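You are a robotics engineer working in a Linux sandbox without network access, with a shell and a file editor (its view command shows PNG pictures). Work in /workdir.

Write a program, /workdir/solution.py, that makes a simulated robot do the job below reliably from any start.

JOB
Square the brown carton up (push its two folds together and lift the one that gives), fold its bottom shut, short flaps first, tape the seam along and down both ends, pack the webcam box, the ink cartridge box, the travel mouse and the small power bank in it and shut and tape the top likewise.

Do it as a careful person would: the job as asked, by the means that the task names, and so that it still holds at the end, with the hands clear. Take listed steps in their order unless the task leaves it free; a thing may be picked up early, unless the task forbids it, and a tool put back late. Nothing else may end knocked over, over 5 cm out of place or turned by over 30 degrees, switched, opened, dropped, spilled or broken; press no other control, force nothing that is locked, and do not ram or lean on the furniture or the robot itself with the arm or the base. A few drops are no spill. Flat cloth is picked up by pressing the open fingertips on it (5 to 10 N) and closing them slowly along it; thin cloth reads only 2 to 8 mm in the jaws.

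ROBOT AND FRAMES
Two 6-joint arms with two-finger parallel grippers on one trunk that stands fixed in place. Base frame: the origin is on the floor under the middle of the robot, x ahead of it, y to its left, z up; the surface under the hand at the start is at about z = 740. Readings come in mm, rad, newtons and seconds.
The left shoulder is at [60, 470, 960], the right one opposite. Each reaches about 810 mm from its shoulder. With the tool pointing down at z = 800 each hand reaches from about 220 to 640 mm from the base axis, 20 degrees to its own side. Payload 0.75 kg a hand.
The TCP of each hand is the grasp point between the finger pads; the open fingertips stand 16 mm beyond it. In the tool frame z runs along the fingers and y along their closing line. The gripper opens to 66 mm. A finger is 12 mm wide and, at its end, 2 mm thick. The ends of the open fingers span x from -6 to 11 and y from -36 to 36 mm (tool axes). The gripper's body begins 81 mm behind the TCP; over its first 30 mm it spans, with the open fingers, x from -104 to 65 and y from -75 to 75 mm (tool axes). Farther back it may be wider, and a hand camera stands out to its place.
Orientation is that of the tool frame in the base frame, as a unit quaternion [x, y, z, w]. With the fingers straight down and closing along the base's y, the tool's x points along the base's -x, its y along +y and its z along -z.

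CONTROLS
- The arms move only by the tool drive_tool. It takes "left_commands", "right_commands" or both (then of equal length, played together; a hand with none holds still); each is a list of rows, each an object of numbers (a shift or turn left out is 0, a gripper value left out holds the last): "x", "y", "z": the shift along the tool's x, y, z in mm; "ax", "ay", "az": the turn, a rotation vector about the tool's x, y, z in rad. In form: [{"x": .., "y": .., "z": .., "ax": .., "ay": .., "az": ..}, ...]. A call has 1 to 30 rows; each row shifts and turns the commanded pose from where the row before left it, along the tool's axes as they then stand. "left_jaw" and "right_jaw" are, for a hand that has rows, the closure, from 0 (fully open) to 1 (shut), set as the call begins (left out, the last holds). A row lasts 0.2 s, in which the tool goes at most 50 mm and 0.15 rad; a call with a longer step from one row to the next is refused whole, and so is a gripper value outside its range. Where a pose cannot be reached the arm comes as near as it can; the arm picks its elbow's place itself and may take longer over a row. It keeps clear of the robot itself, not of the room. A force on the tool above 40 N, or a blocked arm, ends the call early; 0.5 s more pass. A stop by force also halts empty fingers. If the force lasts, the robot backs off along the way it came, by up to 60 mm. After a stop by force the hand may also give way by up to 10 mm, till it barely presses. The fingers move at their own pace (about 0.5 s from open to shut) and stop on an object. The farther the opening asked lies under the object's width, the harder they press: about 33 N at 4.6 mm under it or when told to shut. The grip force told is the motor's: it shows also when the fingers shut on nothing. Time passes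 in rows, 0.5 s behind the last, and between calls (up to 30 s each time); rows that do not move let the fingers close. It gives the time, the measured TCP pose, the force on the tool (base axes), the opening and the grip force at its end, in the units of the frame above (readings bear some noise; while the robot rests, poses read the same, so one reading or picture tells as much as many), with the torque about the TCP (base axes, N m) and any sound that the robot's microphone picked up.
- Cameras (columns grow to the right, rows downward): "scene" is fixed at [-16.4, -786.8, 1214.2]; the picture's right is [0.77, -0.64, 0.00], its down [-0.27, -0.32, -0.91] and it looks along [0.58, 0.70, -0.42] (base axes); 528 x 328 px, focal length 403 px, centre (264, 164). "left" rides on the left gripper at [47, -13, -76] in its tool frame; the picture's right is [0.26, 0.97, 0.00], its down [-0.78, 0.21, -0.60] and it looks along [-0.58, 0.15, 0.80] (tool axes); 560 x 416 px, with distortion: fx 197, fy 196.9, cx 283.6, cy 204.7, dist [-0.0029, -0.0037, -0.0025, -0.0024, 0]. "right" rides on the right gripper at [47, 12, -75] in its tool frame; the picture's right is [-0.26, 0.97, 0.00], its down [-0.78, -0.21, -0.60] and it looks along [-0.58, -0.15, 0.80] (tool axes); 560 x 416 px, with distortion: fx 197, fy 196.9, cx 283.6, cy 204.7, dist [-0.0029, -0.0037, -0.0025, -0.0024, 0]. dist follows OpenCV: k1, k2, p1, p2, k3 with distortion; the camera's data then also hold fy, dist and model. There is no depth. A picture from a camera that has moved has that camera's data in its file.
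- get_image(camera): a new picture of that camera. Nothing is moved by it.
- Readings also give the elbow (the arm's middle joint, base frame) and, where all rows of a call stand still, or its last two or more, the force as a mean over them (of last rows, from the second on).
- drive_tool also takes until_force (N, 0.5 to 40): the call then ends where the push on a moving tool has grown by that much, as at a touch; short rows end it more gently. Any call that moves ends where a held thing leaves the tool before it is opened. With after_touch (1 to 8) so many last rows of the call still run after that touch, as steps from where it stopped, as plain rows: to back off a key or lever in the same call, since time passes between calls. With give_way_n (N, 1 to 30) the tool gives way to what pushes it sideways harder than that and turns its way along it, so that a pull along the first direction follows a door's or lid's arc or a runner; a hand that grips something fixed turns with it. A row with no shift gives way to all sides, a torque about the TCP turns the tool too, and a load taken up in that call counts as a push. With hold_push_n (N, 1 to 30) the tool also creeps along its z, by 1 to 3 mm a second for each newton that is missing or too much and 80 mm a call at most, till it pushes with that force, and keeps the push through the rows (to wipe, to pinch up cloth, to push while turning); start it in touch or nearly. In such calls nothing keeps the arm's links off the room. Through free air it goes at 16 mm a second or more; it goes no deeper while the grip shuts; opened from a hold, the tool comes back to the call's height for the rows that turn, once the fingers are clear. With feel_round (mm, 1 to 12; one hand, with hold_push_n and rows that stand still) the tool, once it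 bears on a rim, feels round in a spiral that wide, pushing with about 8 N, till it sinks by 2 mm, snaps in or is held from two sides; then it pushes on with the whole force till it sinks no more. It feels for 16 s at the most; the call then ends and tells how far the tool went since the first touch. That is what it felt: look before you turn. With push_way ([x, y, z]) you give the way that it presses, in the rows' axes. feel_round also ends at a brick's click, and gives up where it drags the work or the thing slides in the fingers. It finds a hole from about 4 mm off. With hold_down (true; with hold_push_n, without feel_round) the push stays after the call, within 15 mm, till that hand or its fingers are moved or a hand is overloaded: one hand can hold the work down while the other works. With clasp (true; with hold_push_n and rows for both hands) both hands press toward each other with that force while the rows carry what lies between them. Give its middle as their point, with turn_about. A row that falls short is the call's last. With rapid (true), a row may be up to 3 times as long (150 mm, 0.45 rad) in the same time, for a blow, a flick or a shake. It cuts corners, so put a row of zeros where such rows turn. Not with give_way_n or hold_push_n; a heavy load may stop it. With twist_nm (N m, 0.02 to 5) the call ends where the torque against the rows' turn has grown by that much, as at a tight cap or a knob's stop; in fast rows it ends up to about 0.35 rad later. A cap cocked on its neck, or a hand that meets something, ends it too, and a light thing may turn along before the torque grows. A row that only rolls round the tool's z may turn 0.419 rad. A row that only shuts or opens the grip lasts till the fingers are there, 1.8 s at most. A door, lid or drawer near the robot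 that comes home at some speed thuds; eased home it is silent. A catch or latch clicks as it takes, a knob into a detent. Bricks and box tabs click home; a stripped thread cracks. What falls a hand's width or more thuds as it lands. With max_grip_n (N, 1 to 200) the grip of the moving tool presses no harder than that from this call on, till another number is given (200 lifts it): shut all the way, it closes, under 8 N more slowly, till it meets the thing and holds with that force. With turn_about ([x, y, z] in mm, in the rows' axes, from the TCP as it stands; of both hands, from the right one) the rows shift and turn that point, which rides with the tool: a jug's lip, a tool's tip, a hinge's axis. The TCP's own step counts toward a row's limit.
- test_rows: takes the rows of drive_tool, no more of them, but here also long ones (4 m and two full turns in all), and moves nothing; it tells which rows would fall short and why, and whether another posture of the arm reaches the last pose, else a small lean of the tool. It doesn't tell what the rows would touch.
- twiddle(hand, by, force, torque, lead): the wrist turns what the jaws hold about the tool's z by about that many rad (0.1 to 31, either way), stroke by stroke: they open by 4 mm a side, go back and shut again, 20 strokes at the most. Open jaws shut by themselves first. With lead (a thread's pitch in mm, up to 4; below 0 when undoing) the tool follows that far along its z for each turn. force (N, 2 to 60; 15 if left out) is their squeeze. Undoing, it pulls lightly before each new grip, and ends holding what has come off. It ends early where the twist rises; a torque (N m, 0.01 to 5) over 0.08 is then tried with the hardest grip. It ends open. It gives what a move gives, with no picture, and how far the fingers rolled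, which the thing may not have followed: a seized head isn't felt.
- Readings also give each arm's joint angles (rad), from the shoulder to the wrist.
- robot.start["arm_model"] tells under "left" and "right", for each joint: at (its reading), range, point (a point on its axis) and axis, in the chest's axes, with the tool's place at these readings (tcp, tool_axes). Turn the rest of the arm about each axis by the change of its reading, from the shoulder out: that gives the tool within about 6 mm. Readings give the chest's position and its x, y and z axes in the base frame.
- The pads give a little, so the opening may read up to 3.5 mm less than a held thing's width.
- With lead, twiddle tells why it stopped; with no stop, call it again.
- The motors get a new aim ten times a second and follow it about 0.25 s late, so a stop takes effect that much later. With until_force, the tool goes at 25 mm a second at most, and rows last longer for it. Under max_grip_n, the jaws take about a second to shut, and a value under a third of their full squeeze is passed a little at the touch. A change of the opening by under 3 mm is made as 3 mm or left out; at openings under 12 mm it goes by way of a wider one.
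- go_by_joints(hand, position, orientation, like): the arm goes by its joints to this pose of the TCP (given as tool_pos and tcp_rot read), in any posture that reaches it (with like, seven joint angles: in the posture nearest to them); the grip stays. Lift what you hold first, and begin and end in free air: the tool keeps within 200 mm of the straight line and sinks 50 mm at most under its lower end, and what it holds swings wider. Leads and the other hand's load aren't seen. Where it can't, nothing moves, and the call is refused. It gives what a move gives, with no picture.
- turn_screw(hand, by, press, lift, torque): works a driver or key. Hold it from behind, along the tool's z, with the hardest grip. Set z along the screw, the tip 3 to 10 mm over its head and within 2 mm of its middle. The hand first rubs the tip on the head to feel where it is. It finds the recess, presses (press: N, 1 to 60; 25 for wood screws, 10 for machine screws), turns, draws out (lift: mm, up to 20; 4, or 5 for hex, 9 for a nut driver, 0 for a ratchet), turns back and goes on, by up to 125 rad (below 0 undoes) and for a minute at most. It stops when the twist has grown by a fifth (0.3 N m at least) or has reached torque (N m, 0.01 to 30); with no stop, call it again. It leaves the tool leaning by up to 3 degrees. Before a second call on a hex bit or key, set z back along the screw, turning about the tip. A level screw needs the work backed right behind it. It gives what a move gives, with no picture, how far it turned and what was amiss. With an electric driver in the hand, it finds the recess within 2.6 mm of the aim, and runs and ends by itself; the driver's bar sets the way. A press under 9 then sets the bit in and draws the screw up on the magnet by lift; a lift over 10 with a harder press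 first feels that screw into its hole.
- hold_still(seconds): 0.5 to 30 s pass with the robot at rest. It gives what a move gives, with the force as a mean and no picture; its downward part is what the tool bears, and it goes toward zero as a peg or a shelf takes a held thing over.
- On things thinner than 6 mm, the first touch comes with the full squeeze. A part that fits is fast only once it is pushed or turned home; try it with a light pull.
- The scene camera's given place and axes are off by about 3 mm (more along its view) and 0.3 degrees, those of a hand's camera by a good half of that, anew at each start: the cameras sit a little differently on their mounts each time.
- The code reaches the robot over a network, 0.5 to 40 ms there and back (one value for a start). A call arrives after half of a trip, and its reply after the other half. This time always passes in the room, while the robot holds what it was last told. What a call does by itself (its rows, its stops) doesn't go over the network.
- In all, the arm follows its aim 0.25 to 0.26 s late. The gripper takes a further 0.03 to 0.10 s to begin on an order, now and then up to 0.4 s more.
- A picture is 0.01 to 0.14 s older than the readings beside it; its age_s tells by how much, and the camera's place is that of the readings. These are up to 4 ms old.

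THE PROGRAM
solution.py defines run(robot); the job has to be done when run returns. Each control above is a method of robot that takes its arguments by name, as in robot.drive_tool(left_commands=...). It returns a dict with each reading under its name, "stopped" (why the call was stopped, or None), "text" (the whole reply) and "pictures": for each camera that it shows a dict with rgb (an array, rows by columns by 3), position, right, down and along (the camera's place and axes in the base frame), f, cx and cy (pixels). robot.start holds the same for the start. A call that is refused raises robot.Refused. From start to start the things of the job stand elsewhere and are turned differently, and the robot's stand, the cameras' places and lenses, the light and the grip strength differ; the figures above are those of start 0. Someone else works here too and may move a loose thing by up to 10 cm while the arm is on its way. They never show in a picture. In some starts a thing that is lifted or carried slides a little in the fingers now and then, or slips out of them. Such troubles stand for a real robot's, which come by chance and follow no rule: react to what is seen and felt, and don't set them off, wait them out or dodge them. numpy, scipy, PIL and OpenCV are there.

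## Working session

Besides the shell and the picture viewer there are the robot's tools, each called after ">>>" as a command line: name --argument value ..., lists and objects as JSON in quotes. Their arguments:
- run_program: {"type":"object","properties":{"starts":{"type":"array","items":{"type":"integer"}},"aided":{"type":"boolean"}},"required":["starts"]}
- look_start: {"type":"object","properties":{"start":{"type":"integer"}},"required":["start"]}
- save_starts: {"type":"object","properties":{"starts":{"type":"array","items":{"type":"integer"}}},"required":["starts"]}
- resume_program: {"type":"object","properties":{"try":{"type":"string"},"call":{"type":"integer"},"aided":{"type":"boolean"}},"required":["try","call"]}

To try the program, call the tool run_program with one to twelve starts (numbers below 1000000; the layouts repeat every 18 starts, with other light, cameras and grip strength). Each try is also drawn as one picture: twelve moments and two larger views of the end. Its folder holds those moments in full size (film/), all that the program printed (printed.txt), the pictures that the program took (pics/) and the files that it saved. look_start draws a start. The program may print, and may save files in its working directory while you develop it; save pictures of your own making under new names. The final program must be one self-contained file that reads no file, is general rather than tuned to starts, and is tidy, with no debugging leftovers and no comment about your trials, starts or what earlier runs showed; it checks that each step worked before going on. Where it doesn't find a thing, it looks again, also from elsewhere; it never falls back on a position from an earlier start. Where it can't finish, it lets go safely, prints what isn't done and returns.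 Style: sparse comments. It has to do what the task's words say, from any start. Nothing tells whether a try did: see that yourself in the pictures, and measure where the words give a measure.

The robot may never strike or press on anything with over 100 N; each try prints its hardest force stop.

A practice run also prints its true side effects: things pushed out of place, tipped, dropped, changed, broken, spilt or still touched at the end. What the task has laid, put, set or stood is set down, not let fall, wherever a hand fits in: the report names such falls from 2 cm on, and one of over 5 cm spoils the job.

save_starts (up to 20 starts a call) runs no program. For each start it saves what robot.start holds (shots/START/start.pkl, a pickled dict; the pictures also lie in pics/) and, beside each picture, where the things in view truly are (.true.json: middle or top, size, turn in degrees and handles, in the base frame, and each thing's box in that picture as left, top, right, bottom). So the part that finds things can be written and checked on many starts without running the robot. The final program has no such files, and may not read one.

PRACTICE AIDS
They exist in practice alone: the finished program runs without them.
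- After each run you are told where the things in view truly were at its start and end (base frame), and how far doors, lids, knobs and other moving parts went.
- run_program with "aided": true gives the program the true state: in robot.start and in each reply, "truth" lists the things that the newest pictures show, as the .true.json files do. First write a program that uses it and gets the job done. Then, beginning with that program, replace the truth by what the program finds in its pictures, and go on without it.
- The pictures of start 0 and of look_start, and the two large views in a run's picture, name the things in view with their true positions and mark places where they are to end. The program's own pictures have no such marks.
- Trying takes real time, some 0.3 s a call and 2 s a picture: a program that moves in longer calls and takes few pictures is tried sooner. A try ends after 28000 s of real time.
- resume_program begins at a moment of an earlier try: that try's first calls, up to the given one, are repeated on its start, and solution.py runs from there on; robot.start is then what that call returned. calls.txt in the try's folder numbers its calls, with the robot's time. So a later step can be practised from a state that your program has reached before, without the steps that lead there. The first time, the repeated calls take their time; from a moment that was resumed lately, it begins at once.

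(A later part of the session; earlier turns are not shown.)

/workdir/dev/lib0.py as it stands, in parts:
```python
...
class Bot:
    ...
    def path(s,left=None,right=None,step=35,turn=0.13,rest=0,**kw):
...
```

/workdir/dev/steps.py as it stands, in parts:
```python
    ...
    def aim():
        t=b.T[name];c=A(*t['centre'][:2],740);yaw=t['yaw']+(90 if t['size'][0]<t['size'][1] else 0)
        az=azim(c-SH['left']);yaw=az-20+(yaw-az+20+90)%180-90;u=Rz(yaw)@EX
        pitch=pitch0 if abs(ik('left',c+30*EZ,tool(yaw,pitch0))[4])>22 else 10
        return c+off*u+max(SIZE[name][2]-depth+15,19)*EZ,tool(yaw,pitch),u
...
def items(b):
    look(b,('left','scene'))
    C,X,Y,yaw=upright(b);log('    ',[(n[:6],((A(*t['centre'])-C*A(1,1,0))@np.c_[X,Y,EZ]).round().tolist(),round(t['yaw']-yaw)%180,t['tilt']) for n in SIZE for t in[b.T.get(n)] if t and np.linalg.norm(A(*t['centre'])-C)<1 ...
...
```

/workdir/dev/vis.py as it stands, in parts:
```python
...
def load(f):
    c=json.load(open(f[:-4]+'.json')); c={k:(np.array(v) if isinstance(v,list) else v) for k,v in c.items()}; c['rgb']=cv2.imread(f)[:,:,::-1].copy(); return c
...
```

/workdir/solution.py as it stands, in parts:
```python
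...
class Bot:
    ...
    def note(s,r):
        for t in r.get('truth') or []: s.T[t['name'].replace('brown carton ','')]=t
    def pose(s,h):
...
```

```bash
mkdir -p /workdir/src; cd /workdir/src; cat > p1_geometry.py <<'E'
"""Makes up a flat carton, tapes its bottom, packs four things into it and tapes its top."""
from itertools import combinations, product

import cv2
import numpy as np
from scipy.spatial.transform import Rotation

EX, EY, EZ = np.eye(3)
HANDS = ('left', 'right')
TABLE = 740.0


class Setback(Exception):
    """A step went wrong and may be tried again."""


class GiveUp(Exception):
    """The job cannot go on."""


# ---------------------------------------------------------------- geometry
# Lengths are mm and angles degrees. A pose is a pair (position, rotation matrix).

def vec(*values):
    return np.array(values, float)


def norm(v):
    return float(np.linalg.norm(v))


def unit(v):
    return v / (np.linalg.norm(v, axis=-1, keepdims=True) + 1e-12)


def sin(angle):
    return np.sin(np.radians(angle))


def cos(angle):
    return np.cos(np.radians(angle))


def wrap(angle, period=360):
    return (angle + period / 2) % period - period / 2


def heading(v):
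    return float(np.degrees(np.arctan2(v[1], v[0])))


def toward(azimuth):
    return vec(cos(azimuth), sin(azimuth), 0)


def rot(axis, angle=1.0):
    return cv2.Rodrigues(np.radians(np.asarray(axis, float) * angle))[0]


def turn_between(a, b):
    return np.degrees(Rotation.from_matrix(b @ a.T).as_rotvec())


def blend(a, b, share):
    return a[0] + share * (b[0] - a[0]), rot(turn_between(a[1], b[1]), share) @ a[1]


def moved(pose, shift):
    return pose[0] + shift, pose[1]


def frame(z, y):
    z = unit(z)
    y = unit(y - z * (y @ z))
    return np.c_[np.cross(y, z), y, z]


def tool(azimuth, lean=0, roll=0):
    """Fingers leaning from straight down toward the azimuth."""
    return rot(EZ, azimuth) @ rot(EY, 180 - lean) @ rot(EZ, roll)


TIP = (3, 0, 16)


def on(point, rotation, spot=TIP):
    """The pose that brings a spot of the tool to the point."""
    return point - rotation @ vec(*spot), rotation


def corners(xs, ys, zs):
    return np.array(list(product(xs, ys, zs)), float)


def hand_parts(opening):
    """The gripper as convex lumps in the tool frame."""
    gap = opening / 2
    fingers = [np.r_[corners((-4, 10), (gap, gap + 2), (16,)), corners((-30, 30), (gap, gap + 28), (-40, -72))]
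               * (1, side, 1) for side in (1, -1)]
    return fingers + [corners((-30, 30), (-75, 75), (-72, -98)), corners((40, 62), (-22, 22), (-72, -95)),
                      corners((-118, -70), (-21, 21), (-100, -143)), corners((-35, 35), (-35, 35), (-98, -220))]


class Arm:
    LOW = vec(-172, -100, 30, -172, 4, -172)
    HIGH = vec(172, 68, 170, 172, 124, 172)
    STIFFNESS = vec(66, 280, 280, 70, 200, 10)
    UPPER, LOWER, HAND, CRANK = 305.9, 300.0, 200.0, 11.23

    def __init__(self, name):
        self.side = 1 if name == 'left' else -1
        self.shoulder = vec(60, 470 * self.side, 960)
        self.offsets = np.zeros(6)
        self.mount = np.zeros(6)

    def chain(self, q):
        """Joint axes, points on them and the tool's pose."""
        upper = rot(EZ, -self.side * q[0])
        lower = upper @ rot(EY, q[1] + q[2])
        rolled = lower @ rot(EZ, -self.side * q[3])
        hand = rolled @ rot(EY, q[4]) @ rot(EZ, -self.side * q[5])
        elbow = self.shoulder + self.UPPER * upper @ rot(EY, q[1] + self.CRANK)[:, 2]
        wrist = elbow + self.LOWER * lower[:, 2]
        axes = [-self.side * EZ, upper[:, 1], upper[:, 1], -self.side * lower[:, 2], rolled[:, 1],
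                -self.side * hand[:, 2]]
        points = [self.shoulder, self.shoulder, elbow, wrist, wrist, wrist]
        return np.array(axes), np.array(points), (wrist + self.HAND * hand[:, 2], hand)

    def pose(self, q):
        return self.chain(q)[2]

    def stretch(self, pose):
        return norm(pose[0] - self.HAND * pose[1][:, 2] - self.shoulder)

    def solve(self, pose):
        wrist = pose[0] - self.HAND * pose[1][:, 2] - self.shoulder
        bend = np.arccos(np.clip((wrist @ wrist - self.UPPER ** 2 - self.LOWER ** 2)
                                 / (2 * self.UPPER * self.LOWER), -1, 1))
        slope = (np.arctan2(norm(wrist[:2]), wrist[2])
                 - np.arctan2(self.LOWER * np.sin(bend), self.UPPER + self.LOWER * np.cos(bend)))
        slope, bend = np.degrees([slope, bend])
        m = (rot(EZ, heading(wrist)) @ rot(EY, slope + bend)).T @ pose[1]
        return vec(-self.side * heading(wrist), slope - self.CRANK, bend + self.CRANK,
                   -self.side * heading(m[:, 2]), np.degrees(np.arccos(np.clip(m[2, 2], -1, 1))),
                   -self.side * heading((-m[2, 0], m[2, 1])))

    def allows(self, q):
        return bool((q > self.LOW).all() and (q < self.HIGH).all())

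    def carry(self, pose, q, change):
        """Where something fixed to the tool gets to when the joints change."""
        before, after = self.pose(q), self.pose(q + change)
        turn = after[1] @ before[1].T
        return after[0] + turn @ (pose[0] - before[0]), turn @ pose[1]

    def bearing(self, pose, force, point):
        """The command under which the soft arm, held at the pose, pushes on the point with the force."""
        q = self.solve(pose)
        axes, points, _ = self.chain(q)
        torques = np.cross(axes, point - points) @ force / 1000
        return self.carry(pose, q, np.degrees(torques / self.STIFFNESS))
E
cat > p2_body.py <<'E'


# ---------------------------------------------------------------- moving

class Body:
    """Drives the arms to true poses and takes pictures."""

    SAG = vec(0, 0, 5)

    def __init__(self, robot):
        self.robot = robot
        self.reply = robot.start
        self.arms = {hand: Arm(hand) for hand in HANDS}
        self.scene_mount = np.zeros(6)
        self.aim = {hand: self.reading(hand) for hand in HANDS}
        self.goal = dict(self.aim)
        self.bias = {hand: (np.zeros(3), np.zeros(3)) for hand in HANDS}
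        self.load = {hand: np.zeros((0, 3)) for hand in HANDS}
        self.obstacles = {}
        self.heard = ''

    def reading(self, hand):
        return vec(*self.reply[hand + '_tool_pos']), Rotation.from_quat(self.reply[hand + '_tcp_rot']).as_matrix()

    def joints(self, hand):
        return np.degrees(self.reply[hand + '_joint angles'])[[0, 1, 3, 4, 5, 6]]

    def opening(self, hand):
        return self.reply[hand + '_opening']

    def pose(self, hand):
        arm = self.arms[hand]
        return arm.carry(self.reading(hand), self.joints(hand), arm.offsets)

    def command_for(self, hand, pose):
        arm = self.arms[hand]
        position, rotation = arm.carry(pose, arm.solve(pose), -arm.offsets)
        return position + self.bias[hand][0], rot(self.bias[hand][1]) @ rotation

    def play(self, tracks, rest=0, **options):
        """Sends the hands along lists of commanded poses, one row for each."""
        rows = {}
        for hand, track in tracks.items():
            steps = [np.r_[a[1].T @ (b[0] - a[0]), np.radians(a[1].T @ turn_between(a[1], b[1]))]
                     for a, b in zip([self.aim[hand]] + track, track)] + [np.zeros(6)] * rest
            rows[hand] = [dict(zip(('x', 'y', 'z', 'ax', 'ay', 'az'), map(float, step))) for step in steps]
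        for first in range(0, max(map(len, rows.values())), 30):
            self.reply = self.robot.drive_tool(**{hand + '_commands': rows[hand][first:first + 30] for hand in rows},
                                               **options)
            self.heard += ' '.join(line for line in self.reply['text'].splitlines() if 'heard' in line)
            if self.reply['stopped'] or 'out of reach' in self.reply['text']:
                for hand in tracks:
                    self.aim[hand], self.goal[hand] = self.reading(hand), self.pose(hand)
                raise Setback(self.reply['stopped'] or 'a pose was out of reach')
        for hand, track in tracks.items():
            self.aim[hand] = track[-1] if track else self.aim[hand]

    def go(self, step=30, rest=0, **ways):
        """Moves hands along straight lines through poses; further arguments go to the drive."""
        paths = {hand: ways.pop(hand) for hand in HANDS if hand in ways}
        paths = {hand: path if isinstance(path, list) else [path] for hand, path in paths.items()}
        tracks = {hand: [self.aim[hand]] for hand in paths}
        for poses in zip(*paths.values()):
            legs = {hand: (tracks[hand][-1], self.command_for(hand, pose)) for hand, pose in zip(paths, poses)}
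            count = max(max(norm(b[0] - a[0]) / step, norm(turn_between(a[1], b[1])) / 7) for a, b in legs.values())
            done = 0
            while done < 0.9999:
                share = min(1 / np.ceil(count + 1e-6), 1 - done)
                for _ in range(4):
                    ahead = {hand: blend(*legs[hand], done + share) for hand in legs}
                    swing = max(np.abs(wrap(self.arms[hand].solve(ahead[hand])
                                            - self.arms[hand].solve(tracks[hand][-1]))).max() for hand in legs)
                    if swing < 11:
                        break
                    share /= 2
                else:
                    share *= 2
                done += share
                for hand in legs:
                    tracks[hand].append(ahead[hand])
        self.play({hand: track[1:] for hand, track in tracks.items()}, rest, **ways)
        self.goal.update({hand: path[-1] for hand, path in paths.items()})

    def settle(self, *hands, within=2.5):
        """Takes up what the soft joints leave of the way."""
        for _ in range(2):
            off = []
            for hand in hands:
                (position, rotation), goal = self.pose(hand), self.goal[hand]
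                if within < norm(goal[0] - position) < 45:
                    shift, turn = self.bias[hand]
                    self.bias[hand] = shift + goal[0] - position, turn + turn_between(rotation, goal[1])
                    off.append(hand)
            if off:
                self.go(rest=1, **{hand: self.goal[hand] for hand in off})

    def clearance(self, hand, pose):
        points = pose[0] + np.concatenate(hand_parts(66) + [self.load[hand]]) @ pose[1].T
        room = points[:, 2].min() - TABLE - 55
        for (centre, axes), half in self.obstacles.values():
            room = min(room, (np.abs((points - centre) @ axes) - half).max(axis=1).min())
        return room

    def swing(self, hand, pose):
        """A way by the joints, arched as far as it takes to keep clear."""
        arm = self.arms[hand]
        start, end = arm.solve(self.aim[hand]), arm.solve(self.command_for(hand, pose))
        if not arm.allows(end):
            raise Setback('a pose is out of reach')
        shares = np.linspace(0, 1, 25)[:, None]
        needed = min(35, *(self.clearance(hand, arm.pose(q)) - 2 for q in (start, end)))
        best = None
        for arch in (0, 6, 12, 20, 30):
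            way = start + shares * (end - start) - arch * np.sin(np.pi * shares) ** 0.7 * vec(0, 1, 0, 0, 0, 0)
            room = min(self.clearance(hand, arm.pose(q)) for q in way)
            if best is None or room > best[0]:
                best = room, way
            if room >= needed:
                break
        return best[1]

    def travel(self, step=38, rest=2, **ways):
        """Takes hands through free air to poses."""
        poses = {hand: ways.pop(hand) for hand in HANDS if hand in ways}
        routes, count = {}, 1
        for hand, pose in poses.items():
            self.bias[hand] = self.SAG, np.zeros(3)
            way = self.swing(hand, pose)
            stops = [self.arms[hand].pose(q) for q in way]
            costs = np.cumsum([0] + [max(norm(b[0] - a[0]) / step, norm(turn_between(a[1], b[1])) / 7.5,
                                         np.abs(change).max() / 10, 1e-6)
                                     for a, b, change in zip(stops, stops[1:], np.diff(way, axis=0))])
            routes[hand] = way, costs / costs[-1]
            count = max(count, int(costs[-1]) + 2)
        shares = np.linspace(0, 1, count + 1)[1:]
        self.play({hand: [self.arms[hand].pose(vec(*(np.interp(share, costs, joint) for joint in way.T)))
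                          for share in shares] for hand, (way, costs) in routes.items()}, rest, **ways)
        self.goal.update(poses)

    def grip(self, hand, width, force=200):
        self.play({hand: []}, 6 if width == 0 else 3, max_grip_n=force, **{hand + '_jaw': 1 - width / 66})

    def wait(self, seconds):
        self.reply = self.robot.hold_still(seconds=seconds)

    def look(self, *cameras):
        return [View(self, camera, self.robot.get_image(camera=camera)['pictures'][camera]) for camera in cameras]
E
cat > p3_views.py <<'E'


# ---------------------------------------------------------------- pictures

class View:
    """A picture without distortion, with its camera's calibrated pose."""

    def __init__(self, body, camera, picture):
        self.camera = camera
        self.focal = vec(picture['f'], picture.get('fy', picture['f']))
        self.centre = vec(picture['cx'], picture['cy']) - 0.5
        lens = np.r_[np.c_[np.diag(self.focal), self.centre], [EZ]]
        self.rgb = cv2.undistort(np.ascontiguousarray(picture['rgb']), lens, vec(*picture.get('dist', [0] * 5)))
        self.given = vec(*picture['position']), frame(vec(*picture['along']), vec(*picture['down']))
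        self.joints = {hand: body.joints(hand) for hand in HANDS}
        self.openings = {hand: body.opening(hand) for hand in HANDS}
        self.place(body)
        self.clear = self.unhidden(body)

    def place(self, body):
        pose, mount = self.given, body.scene_mount
        if self.camera in HANDS:
            arm = body.arms[self.camera]
            pose, mount = arm.carry(pose, self.joints[self.camera], arm.offsets), arm.mount
        self.position, self.axes = pose[0] + pose[1] @ mount[:3], pose[1] @ rot(mount[3:])

    def project(self, points):
        local = (points - self.position) @ self.axes
        depth = local[..., 2:]
        return np.where(depth > 5, self.centre + self.focal * local[..., :2] / np.maximum(depth, 5), -1e4)

    def rays(self, pixels):
        flat = (pixels - self.centre) / self.focal
        return unit(np.c_[flat, np.ones(len(flat))] @ self.axes.T)

    def outline(self, points):
        """The outline of a convex lump, cut off in front of the camera."""
        depth = (points - self.position) @ self.axes[:, 2] - 10
        cuts = [a + (b - a) * da / (da - db) for (a, da), (b, db) in combinations(zip(points, depth), 2)
                if da * db < 0] if depth.min() < 0 else []
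        points = np.array(list(points[depth > 0]) + cuts)
        return cv2.convexHull(self.project(points).round().astype(np.int32)) if len(points) else None

    def unhidden(self, body):
        hidden = (self.rgb.max(axis=2) == 0).astype(np.uint8)
        for hand, arm in body.arms.items():
            _, points, (position, rotation) = arm.chain(self.joints[hand] + arm.offsets)
            parts = [position + part @ rotation.T for part in hand_parts(self.openings[hand])]
            if hand == self.camera:
                parts = parts[:2]
            else:
                link = corners((-32, 32), (-32, 32), (-32, 32))
                parts += [np.r_[points[1] + link, points[2] + link], np.r_[points[2] + link, points[3] + link]]
            for outline in map(self.outline, parts):
                if outline is not None:
                    cv2.fillConvexPoly(hidden, outline, 1)
        hidden[[0, -1]] = hidden[:, [0, -1]] = 1
        return cv2.dilate(hidden, np.ones((7, 7), np.uint8)) == 0


def matches(views):
    """Pixels of pairs of views that show the same spot."""
    sift, found = cv2.SIFT_create(2500, 4, 0.012), []
    for view in views:
        grey = cv2.resize(cv2.cvtColor(view.rgb, cv2.COLOR_RGB2GRAY), None, fx=2, fy=2, interpolation=cv2.INTER_CUBIC)
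        keys, marks = sift.detectAndCompute(grey, cv2.resize(view.clear.astype(np.uint8), None, fx=2, fy=2))
        if len(keys) > 20:
            pixels = np.array([key.pt for key in keys]) / 2 - 0.375
            found.append((view, pixels, np.sqrt(marks / marks.sum(axis=1, keepdims=True))))
    pairs = []
    for (a, pixels_a, marks_a), (b, pixels_b, marks_b) in combinations(found, 2):
        unlike = 2 - 2 * marks_a @ marks_b.T
        nearest = np.partition(unlike, 1, axis=1)
        good = nearest[:, 0] < 0.55 * nearest[:, 1]
        pa, pb = pixels_a[good], pixels_b[unlike.argmin(axis=1)[good]]
        good = np.abs(parallax_error(a, b, pa, pb)) < 30
        if good.sum() >= 12:
            pa, pb = pa[good], pb[good]
            good = cv2.findEssentialMat((pa - a.centre) / a.focal, (pb - b.centre) / b.focal, np.eye(3), cv2.RANSAC,
                                        0.999, 0.005)[1]
            if good is not None and good.sum() >= 10:
                good = np.flatnonzero(good)
                good = good[::len(good) // 80 + 1]
                pairs.append((a, b, pa[good], pb[good]))
    return pairs


def parallax_error(a, b, pixels_a, pixels_b):
    """By how many pixels the rays of two views miss each other."""
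    base, rays_a, rays_b = unit(a.position - b.position), a.rays(pixels_a), b.rays(pixels_b)
    normal = np.cross(base, rays_a)
    return 200 * (normal * rays_b).sum(axis=1) / np.sqrt((normal ** 2 + np.cross(base, rays_b) ** 2).sum(axis=1) + 1e-4)


def calibrate(body, views):
    """Finds the joint offsets and camera mounts under which all views agree."""
    spread = np.r_[np.tile([1, 0.6, 0.6, 2.5, 1, 2.5, 2, 2, 2, 0.2, 0.2, 0.2], 2), 3, 3, 3, 0.3, 0.3, 0.3]
    pairs = matches(views)
    if sum(len(pair[2]) for pair in pairs) < 200:
        raise Setback('too little is seen twice')

    def errors(x):
        left, right = body.arms.values()
        left.offsets, left.mount, right.offsets, right.mount, body.scene_mount = (x * spread).reshape(5, 6)
        for view in views:
            view.place(body)
        return np.concatenate([parallax_error(*pair) for pair in pairs])

    x = np.zeros(len(spread))
    for scale in np.r_[np.geomspace(8, 0.4, 14), [0.4] * 4]:
        error = errors(x)
        slope = np.array([(errors(x + 0.01 * step) - error) / 0.01 for step in np.eye(len(x))]).T
        weighted = slope.T / (1 + (error / scale) ** 2) / (4 * scale ** 2)
        x -= np.linalg.solve(weighted @ slope + np.eye(len(x)), weighted @ error + x)
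    return float(np.median(np.abs(errors(x))))
E
cat > /tmp/t.py <<'E'
import sys,time,pickle
for f in('p1_geometry','p2_body','p3_views'): exec(open(f'/workdir/src/{f}.py').read())
np.set_printoptions(precision=2,suppress=True,linewidth=200)
for run in('041_start17','041_start3'):
    s,L,T=pickle.load(open(f'/workdir/runs/{run}/cal.pkl','rb'))
    class Rb: start=s
    b=Body(Rb);V=[View(b,c,s['pictures'][c]) for c in('scene','left','right')]
    for c,r,l,rr in L:
        if l is not None: b.reply=r;V+=[View(b,'left',l),View(b,'right',rr)]
    for sub in(V,V[:17],V[:1]+V[17:]):
        b=Body(Rb)
        for v in V: v.place(b)
        t=time.time();m=calibrate(b,sub);print(run,len(sub),'%.2f %.1fs'%(m,time.time()-t),*[x for a in b.arms.values() for x in(a.offsets,a.mount[:3])])
ims=[]
for v in V[:9]:
    im=v.rgb[:,:,::-1].copy();im[~v.clear]=im[~v.clear]//2+np.uint8([80,0,0]);ims.append(cv2.resize(im,(420,312)))
cv2.imwrite('/workdir/v/a.png',np.vstack([np.hstack(ims[i:i+3]) for i in(0,3,6)]))
E
python3 /tmp/t.py
```

```text
041_start17 35 0.17 26.9s [ 0.74  0.02  0.24 -1.7  -0.49  0.07] [-0.6  -1.68 -2.69] [ 0.85 -0.06  0.21 -2.63 -0.43  1.48] [-0.41  0.58 -0.35]
041_start17 17 0.18 10.1s [ 0.72 -0.    0.21 -1.72 -0.5   0.08] [-0.66 -1.81 -2.46] [ 0.83  0.15 -0.06 -2.65 -0.32  1.48] [-0.11  1.23 -1.1 ]
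041_start17 19 0.14 7.9s [ 0.9  -0.15  0.32 -1.73 -0.46  0.15] [-0.43 -1.45 -2.78] [ 0.92 -0.2   0.27 -2.59 -0.43  1.54] [-0.29 -0.1  -0.21]
041_start3 35 0.16 18.3s [ 0.15  0.24 -0.23  0.73 -0.59  2.36] [-1.79  0.04 -2.03] [-0.11  0.19 -0.13 -0.54  0.49  0.81] [-1.2   0.19  7.63]
041_start3 17 0.18 6.3s [-0.32  0.46 -0.6   1.01 -0.23  2.34] [-3.29 -0.09 -0.71] [ 0.39  0.14 -0.16 -0.61  0.49  0.87] [-1.55  0.49  7.21]
041_start3 19 0.15 6.6s [ 0.21 -0.04 -0.21  0.7  -0.61  2.24] [-0.52 -0.74 -1.05] [-0.29  0.13 -0.27 -0.47  0.71  0.78] [-0.76  1.46  5.72]
```

View /workdir/v/a.png

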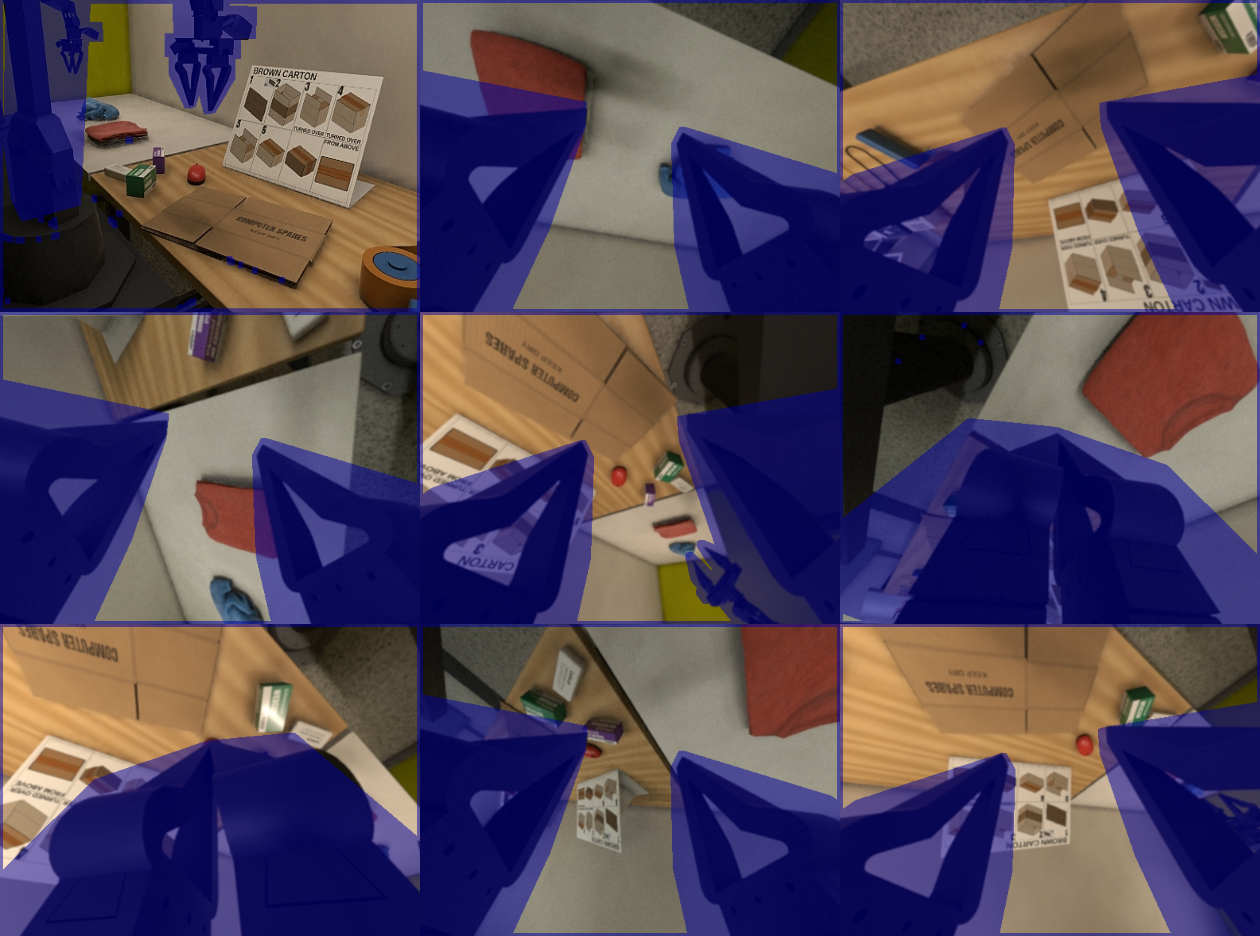

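```bash
cd /workdir/src; python3 - <<'E'
s=open('p1_geometry.py').read()
s=s.replace("corners((-30, 30), (gap, gap + 28), (-40, -72))","corners((-26, 26), (gap, gap + 26), (-43, -72))")
open('p1_geometry.py','w').write(s)
s=open('p3_views.py').read()
s=s.replace("""        self.rgb = cv2.undistort(np.ascontiguousarray(picture['rgb']), lens, vec(*picture.get('dist', [0] * 5)))
""","""        self.rgb = cv2.undistort(np.maximum(picture['rgb'], 1), lens, vec(*picture.get('dist', [0] * 5)))
""").replace("2.5, 2, 2, 2, 0.2, 0.2, 0.2], 2), 3, 3, 3,","2.5, 2, 2, 4, 0.2, 0.2, 0.2], 2), 3, 3, 6,")
open('p3_views.py','w').write(s)
E
cat > p6_job.py <<'E'


# ---------------------------------------------------------------- the job

SURVEY = ((300, 400, 1120, -45, 45, 0), (330, 470, 1100, 0, 14, 0), (300, 190, 1100, -5, 24, 0),
          (400, 260, 1100, -20, 8, 75), (420, 150, 1050, -40, 20, 0), (420, 200, 1070, -55, 22, -75),
          (480, 380, 1080, -90, 35, 0), (330, 300, 1100, -15, 8, 0))


def survey(body):
    views = body.look('scene')
    for x, y, z, azimuth, lean, roll in SURVEY:
        body.travel(left=(vec(x, y, z), tool(azimuth, lean, roll)), left_jaw=0, right_jaw=0,
                    right=(vec(x, -y - 50, z), tool(-azimuth, lean, -roll)))
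        views += body.look(*HANDS)
    views += body.look('scene')
    calibrate(body, views)
    return views
E
cat > dev.py <<'E'


import pickle, time, zlib, base64, traceback
np.set_printoptions(precision=1, suppress=True, linewidth=220)
def log(*a):
    with open('log.txt','a') as f: print(*a,file=f)
class Spy:
    def __init__(s,r): s.r=r;s.start=r.start;s.n=0;s.T={};s.shots=[];s.last=r.start;s.note(r.start)
    def note(s,r):
        for t in r.get('truth') or []: s.T[t['name'].replace('brown carton ','')]=dict(t,n=s.n)
    def __getattr__(s,k):
        def call(**kw):
            r=getattr(s.r,k)(**kw);s.n+=1;s.note(r)
            if k=='get_image':
                p=dict(r['pictures'][kw['camera']]);p['rgb']=cv2.imencode('.png',p['rgb'])[1]
                s.shots.append(dict(n=s.n,camera=kw['camera'],pic=p,reply=s.last,T=dict(s.T),tag=TAG[0]))
            else:
                s.last={k:v for k,v in r.items() if k not in('pictures','truth')}
                ex=[l for l in r['text'].split('\n') if 'stopped in' in l or 'out of reach' in l or 'heard' in l or 'left the' in l]
                if ex: log('   !!',s.n,r['clock'],[e[:150] for e in ex])
            return r
        return call
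TAG=['']
E
cat > build.py <<'E'
import sys,glob,ast
src=''.join(open(f).read() for f in sorted(glob.glob('/workdir/src/p[0-9]*.py')))
for f in sys.argv[1:]: src+='\n\n'+open(f if f[0]=='/' else '/workdir/src/'+f).read()
ast.parse(src);open('/workdir/solution.py','w').write(src)
E
cat > e.py <<'E'
def run(robot):
    r=Spy(robot);b=Body(r)
    try:
        t=time.time();V=survey(b);log('time',time.time()-t,r.last['clock'])
        for a in b.arms.values(): log(a.offsets.round(2).tolist(),a.mount.round(2).tolist())
    except Exception: log(traceback.format_exc())
    pickle.dump(dict(shots=r.shots,T=r.T,start=r.last,cal=[(a.offsets,a.mount) for a in b.arms.values()]+[b.scene_mount]),open('data.pkl','wb'))
E
python3 build.py dev.py e.py; cat > /tmp/t.py <<'E'
exec(open('/workdir/solution.py').read())
L=Arm('left');R=Arm('right')
for x,y,z,az,le,ro in SURVEY:
    a=(vec(x,y,z),tool(az,le,ro));b=(vec(x,-y-50,z),tool(-az,le,-ro));print(L.solve(a),round(L.stretch(a)),R.solve(b),round(R.stretch(b)),norm(L.pose(L.solve(a))[0]-a[0]),norm(turn_between(R.pose(R.solve(b))[1],b[1])))
E
python3 /tmp/t.py
```

```text
[-12.1 -41.6 124.4  38.4  73.  -60.6] 334 [-29.7 -37.9 122.5  43.4  83.2 -75.3] 342 0.0 6.746975349592418e-15
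[ -0.  -25.6 108.4  -0.   83.2  -0. ] 401 [-12.7 -24.6 107.6   3.1  83.3 -12.7] 404 5.684341886080802e-14 4.168959276120087e-15
[ 59.8  -8.2  94.9 -19.7  79.5  56. ] 452 [ 54.5 -16.  102.6 -18.4  77.9  50.9] 423 6.355287432313019e-14 1.1026826314278744e-14
[ 32.6   3.   79.   -1.7  90.2 -62.6] 503 [ 25.6  -1.8  84.8  -0.8  89.  -69.4] 485 2.3437142008433856e-13 4.5575070108290935e-15
[41.9 10.5 80.7 -0.7 68.8  2. ] 498 [36.3  4.4 88.8  1.4 66.9 -4. ] 472 6.355287432313019e-14 5.536035250643377e-15
[33.3  3.8 86.2  8.5 69.6 51.8] 481 [26.6 -1.  92.  11.  69.7 44.5] 461 1.2710574864626038e-13 2.85023183685996e-14
[ -3.4  12.   77.5  35.   92.4 -92.5] 508 [-10.1  13.2  75.7  34.6  96.6 -97.7] 512 0.0 6.605054330244318e-15
[ 33.8 -12.3  96.1  -2.6  88.6  18.7] 447 [ 24.9 -16.9 100.4  -1.4  88.6   9.8] 431 5.684341886080802e-14 3.0963490577484037e-15
```

```bash
cd /workdir/src; sed -i 's/(330, 300, 1100, -15, 8, 0))/(330, 300, 1100, -15, 8, 0), (400, 260, 1020, -35, 48, 0))/' p6_job.py; python3 build.py dev.py e.py
```

```text
(no output)
```

>>> run_program --starts '[0,1,2,3,4,5,6,7,8,9,10,11]' --aided true

```text
start 0: the program ran to its end; ended at 30 s after 29 calls; force stops 0; side effects: none; picture: runs/056_start0/film.png
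truly, at the start (base frame, mm): brown carton middle [432.0, -212.0, 742.0], turned -89.0 degrees; webcam box middle [571.0, 35.0, 765.0], turned 45.0 degrees; brown carton inside top [387.0, -213.0, 818.0], turned -89.0 degrees; ink cartridge box middle [605.0, 148.0, 764.0], turned -34.0 degrees; travel mouse middle [428.0, -31.0, 756.0], turned 2.0 degrees; small power bank middle [442.0, 138.0, 751.0], turned -98.0 degrees; brown carton back wall middle [435.0, -361.0, 751.0], turned to 178.0 degrees (shut 90.0, open 0.0); brown carton back bottom flap middle [346.0, -363.0, 751.0], turned to 0.0 degrees (shut 90.0, open 0.0); brown carton right wall middle [436.0, -397.0, 744.0], turned to 2.0 degrees (shut 90.0, open 0.0); brown carton back top flap middle [524.0, -359.0, 751.0], turned to 0.0 degrees (shut 90.0, open 0.0); brown carton right bottom flap middle [351.0, -398.0, 744.0], turned to -0.0 degrees (shut 90.0, open 0.0); brown carton right top flap middle [521.0, -395.0, 744.0], turned to -0.0 degrees (shut 90.0, open 0.0); brown carton left wall middle [431.0, -176.0, 748.0], turned to 2.0 degrees (shut 90.0, open 0.0); brown carton front bottom flap middle [343.0, -213.0, 742.0], turned to 0.0 degrees (shut 90.0, open 0.0); brown carton front top flap middle [520.0, -210.0, 742.0], turned to 0.0 degrees (shut 90.0, open 0.0); brown carton left bottom flap middle [346.0, -178.0, 748.0], turned to 0.0 degrees (shut 90.0, open 0.0)
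truly, at the end (base frame, mm): brown carton middle [432.0, -212.0, 742.0], turned -89.0 degrees; webcam box middle [571.0, 35.0, 765.0], turned 45.0 degrees; brown carton inside top [387.0, -213.0, 818.0], turned -89.0 degrees; ink cartridge box middle [605.0, 148.0, 764.0], turned -34.0 degrees; travel mouse middle [428.0, -31.0, 756.0], turned 2.0 degrees; small power bank middle [442.0, 138.0, 751.0], turned -98.0 degrees; brown carton back wall middle [435.0, -361.0, 751.0], turned to 178.0 degrees (shut 90.0, open 0.0); brown carton back bottom flap middle [346.0, -363.0, 751.0], turned to 0.0 degrees (shut 90.0, open 0.0); brown carton right wall middle [436.0, -397.0, 744.0], turned to 2.0 degrees (shut 90.0, open 0.0); brown carton right bottom flap middle [351.0, -398.0, 744.0], turned to -0.0 degrees (shut 90.0, open 0.0); brown carton front bottom flap middle [343.0, -213.0, 742.0], turned to 0.0 degrees (shut 90.0, open 0.0); brown carton back top flap middle [524.0, -359.0, 751.0], turned to 0.0 degrees (shut 90.0, open 0.0); brown carton left wall middle [431.0, -176.0, 748.0], turned to 2.0 degrees (shut 90.0, open 0.0); brown carton left bottom flap middle [346.0, -178.0, 748.0], turned to 0.0 degrees (shut 90.0, open 0.0); brown carton right top flap middle [521.0, -395.0, 744.0], turned to -0.0 degrees (shut 90.0, open 0.0); brown carton front top flap middle [520.0, -210.0, 742.0], turned to 0.0 degrees (shut 90.0, open 0.0)
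truly, parts that move: brown carton back wall turns from 90 (shut) to 0 (open) degrees: 178 at the start, 178 to 178 on the way, 178 at the end; brown carton back bottom flap turns from 90 (shut) to 0 (open) degrees: 0 at the start, 0 to 0 on the way, 0 at the end; brown carton right wall turns from 90 (shut) to 0 (open) degrees: 2 at the start, 2 to 2 on the way, 2 at the end; brown carton back top flap turns from 90 (shut) to 0 (open) degrees: 0 at the start, 0 to 0 on the way, 0 at the end; brown carton right bottom flap turns from 90 (shut) to 0 (open) degrees: -0 at the start, -0 to -0 on the way, -0 at the end; brown carton right top flap turns from 90 (shut) to 0 (open) degrees: -0 at the start, -0 to -0 on the way, -0 at the end; brown carton left wall turns from 90 (shut) to 0 (open) degrees: 2 at the start, 2 to 2 on the way, 2 at the end; brown carton front bottom flap turns from 90 (shut) to 0 (open) degrees: 0 at the start, 0 to 0 on the way, 0 at the end

start 1: the program ran to its end; ended at 30 s after 29 calls; force stops 0; side effects: none; picture: runs/056_start1/film.png
truly, at the start (base frame, mm): brown carton middle [420.0, -216.0, 742.0], turned -55.0 degrees; webcam box middle [617.0, 78.0, 765.0], turned 76.0 degrees; brown carton inside top [384.0, -241.0, 818.0], turned -55.0 degrees; ink cartridge box middle [528.0, 145.0, 764.0], turned 119.0 degrees; travel mouse middle [489.0, 10.0, 756.0], turned -97.0 degrees; small power bank middle [328.0, 130.0, 751.0], turned 38.0 degrees; brown carton left bottom flap middle [331.0, -235.0, 748.0], turned to 0.0 degrees (shut 90.0, open 0.0); brown carton front bottom flap middle [347.0, -266.0, 742.0], turned to 0.0 degrees (shut 90.0, open 0.0); brown carton left wall middle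 [400.0, -187.0, 748.0], turned to 2.0 degrees (shut 90.0, open 0.0); brown carton back bottom flap middle [432.0, -390.0, 751.0], turned to 0.0 degrees (shut 90.0, open 0.0); brown carton back wall middle [506.0, -339.0, 751.0], turned to 178.0 degrees (shut 90.0, open 0.0); brown carton right bottom flap middle [456.0, -416.0, 744.0], turned to -0.0 degrees (shut 90.0, open 0.0); brown carton left top flap middle [470.0, -139.0, 748.0], turned to 0.0 degrees (shut 90.0, open 0.0); brown carton front top flap middle [494.0, -165.0, 742.0], turned to 0.0 degrees (shut 90.0, open 0.0); brown carton right wall middle [526.0, -368.0, 744.0], turned to 2.0 degrees (shut 90.0, open 0.0); brown carton back top flap middle [579.0, -289.0, 751.0], turned to 0.0 degrees (shut 90.0, open 0.0)
truly, at the end (base frame, mm): webcam box middle [617.0, 78.0, 765.0], turned 76.0 degrees; brown carton inside top [384.0, -241.0, 818.0], turned -55.0 degrees; ink cartridge box middle [528.0, 145.0, 764.0], turned 119.0 degrees; travel mouse middle [489.0, 10.0, 756.0], turned -97.0 degrees; small power bank middle [328.0, 130.0, 751.0], turned 38.0 degrees; brown carton back bottom flap middle [432.0, -390.0, 751.0], turned to 0.0 degrees (shut 90.0, open 0.0); brown carton front bottom flap middle [347.0, -266.0, 742.0], turned to 0.0 degrees (shut 90.0, open 0.0); brown carton left bottom flap middle [331.0, -235.0, 748.0], turned to 0.0 degrees (shut 90.0, open 0.0); brown carton back wall middle [506.0, -339.0, 751.0], turned to 178.0 degrees (shut 90.0, open 0.0); brown carton left wall middle [400.0, -187.0, 748.0], turned to 2.0 degrees (shut 90.0, open 0.0); brown carton right bottom flap middle [456.0, -416.0, 744.0], turned to -0.0 degrees (shut 90.0, open 0.0); brown carton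 right wall middle [526.0, -368.0, 744.0], turned to 2.0 degrees (shut 90.0, open 0.0); brown carton back top flap middle [579.0, -289.0, 751.0], turned to 0.0 degrees (shut 90.0, open 0.0); brown carton front top flap middle [494.0, -165.0, 742.0], turned to 0.0 degrees (shut 90.0, open 0.0); brown carton left top flap middle [470.0, -139.0, 748.0], turned to 0.0 degrees (shut 90.0, open 0.0); folded red t-shirt middle [470.0, 520.0, 771.0], turned -89.0 degrees
truly, parts that move: brown carton left bottom flap turns from 90 (shut) to 0 (open) degrees: 0 at the start, 0 to 0 on the way, 0 at the end; brown carton front bottom flap turns from 90 (shut) to 0 (open) degrees: 0 at the start, 0 to 0 on the way, 0 at the end; brown carton left wall turns from 90 (shut) to 0 (open) degrees: 2 at the start, 2 to 2 on the way, 2 at the end; brown carton back bottom flap turns from 90 (shut) to 0 (open) degrees: 0 at the start, 0 to 0 on the way, 0 at the end; brown carton back wall turns from 90 (shut) to 0 (open) degrees: 178 at the start, 178 to 178 on the way, 178 at the end; brown carton right bottom flap turns from 90 (shut) to 0 (open) degrees: -0 at the start, -0 to -0 on the way, -0 at the end; brown carton left top flap turns from 90 (shut) to 0 (open) degrees: 0 at the start, 0 to 0 on the way, 0 at the end; brown carton front top flap turns from 90 (shut) to 0 (open) degrees: 0 at the start, 0 to 0 on the way, 0 at the end

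start 2: the program ran to its end; ended at 30 s after 29 calls; force stops 0; side effects: none; picture: runs/056_start2/film.png
truly, at the start (base frame, mm): webcam box middle [545.0, 74.0, 765.0], turned -62.0 degrees; brown carton inside top [436.0, -98.0, 818.0], turned -105.0 degrees; ink cartridge box middle [310.0, -6.0, 764.0], turned -108.0 degrees; travel mouse middle [412.0, 89.0, 756.0], turned -114.0 degrees; small power bank middle [632.0, 205.0, 751.0], turned 37.0 degrees; brown carton back bottom flap middle [354.0, -231.0, 751.0], turned to 0.0 degrees (shut 90.0, open 0.0); brown carton front bottom flap middle [394.0, -86.0, 742.0], turned to 0.0 degrees (shut 90.0, open 0.0); brown carton left bottom flap middle [407.0, -53.0, 748.0], turned to 0.0 degrees (shut 90.0, open 0.0); brown carton right bottom flap middle [348.0, -265.0, 744.0], turned to -0.0 degrees (shut 90.0, open 0.0); brown carton back wall middle [440.0, -254.0, 751.0], turned to 178.0 degrees (shut 90.0, open 0.0); brown carton left wall middle [489.0, -76.0, 748.0], turned to 2.0 degrees (shut 90.0, open 0.0); brown carton right wall middle [430.0, -288.0, 744.0], turned to 2.0 degrees (shut 90.0, open 0.0); brown carton back top flap middle [525.0, -278.0, 751.0], turned to 0.0 degrees (shut 90.0, open 0.0); brown carton front top flap middle [565.0, -133.0, 742.0], turned to 0.0 degrees (shut 90.0, open 0.0); brown carton left top flap middle [571.0, -98.0, 748.0], turned to 0.0 degrees (shut 90.0, open 0.0); brown carton right top flap middle [512.0, -311.0, 744.0], turned to -0.0 degrees (shut 90.0, open 0.0)
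truly, at the end (base frame, mm): brown carton middle [479.0, -110.0, 742.0], turned -105.0 degrees; webcam box middle [545.0, 74.0, 765.0], turned -62.0 degrees; brown carton inside top [436.0, -98.0, 818.0], turned -105.0 degrees; ink cartridge box middle [310.0, -6.0, 764.0], turned -108.0 degrees; travel mouse middle [412.0, 89.0, 756.0], turned -114.0 degrees; small power bank middle [632.0, 205.0, 751.0], turned 37.0 degrees; brown carton back wall middle [440.0, -254.0, 751.0], turned to 178.0 degrees (shut 90.0, open 0.0); brown carton right wall middle [430.0, -288.0, 744.0], turned to 2.0 degrees (shut 90.0, open 0.0); brown carton right bottom flap middle [348.0, -265.0, 744.0], turned to -0.0 degrees (shut 90.0, open 0.0); brown carton back bottom flap middle [354.0, -231.0, 751.0], turned to 0.0 degrees (shut 90.0, open 0.0); brown carton right top flap middle [512.0, -311.0, 744.0], turned to -0.0 degrees (shut 90.0, open 0.0); brown carton back top flap middle [525.0, -278.0, 751.0], turned to 0.0 degrees (shut 90.0, open 0.0); brown carton front bottom flap middle [394.0, -86.0, 742.0], turned to 0.0 degrees (shut 90.0, open 0.0); blue tape gun middle [490.0, -558.0, 769.0], turned 18.0 degrees; brown carton front top flap middle [565.0, -133.0, 742.0], turned to 0.0 degrees (shut 90.0, open 0.0); brown carton left wall middle [489.0, -76.0, 748.0], turned to 2.0 degrees (shut 90.0, open 0.0)
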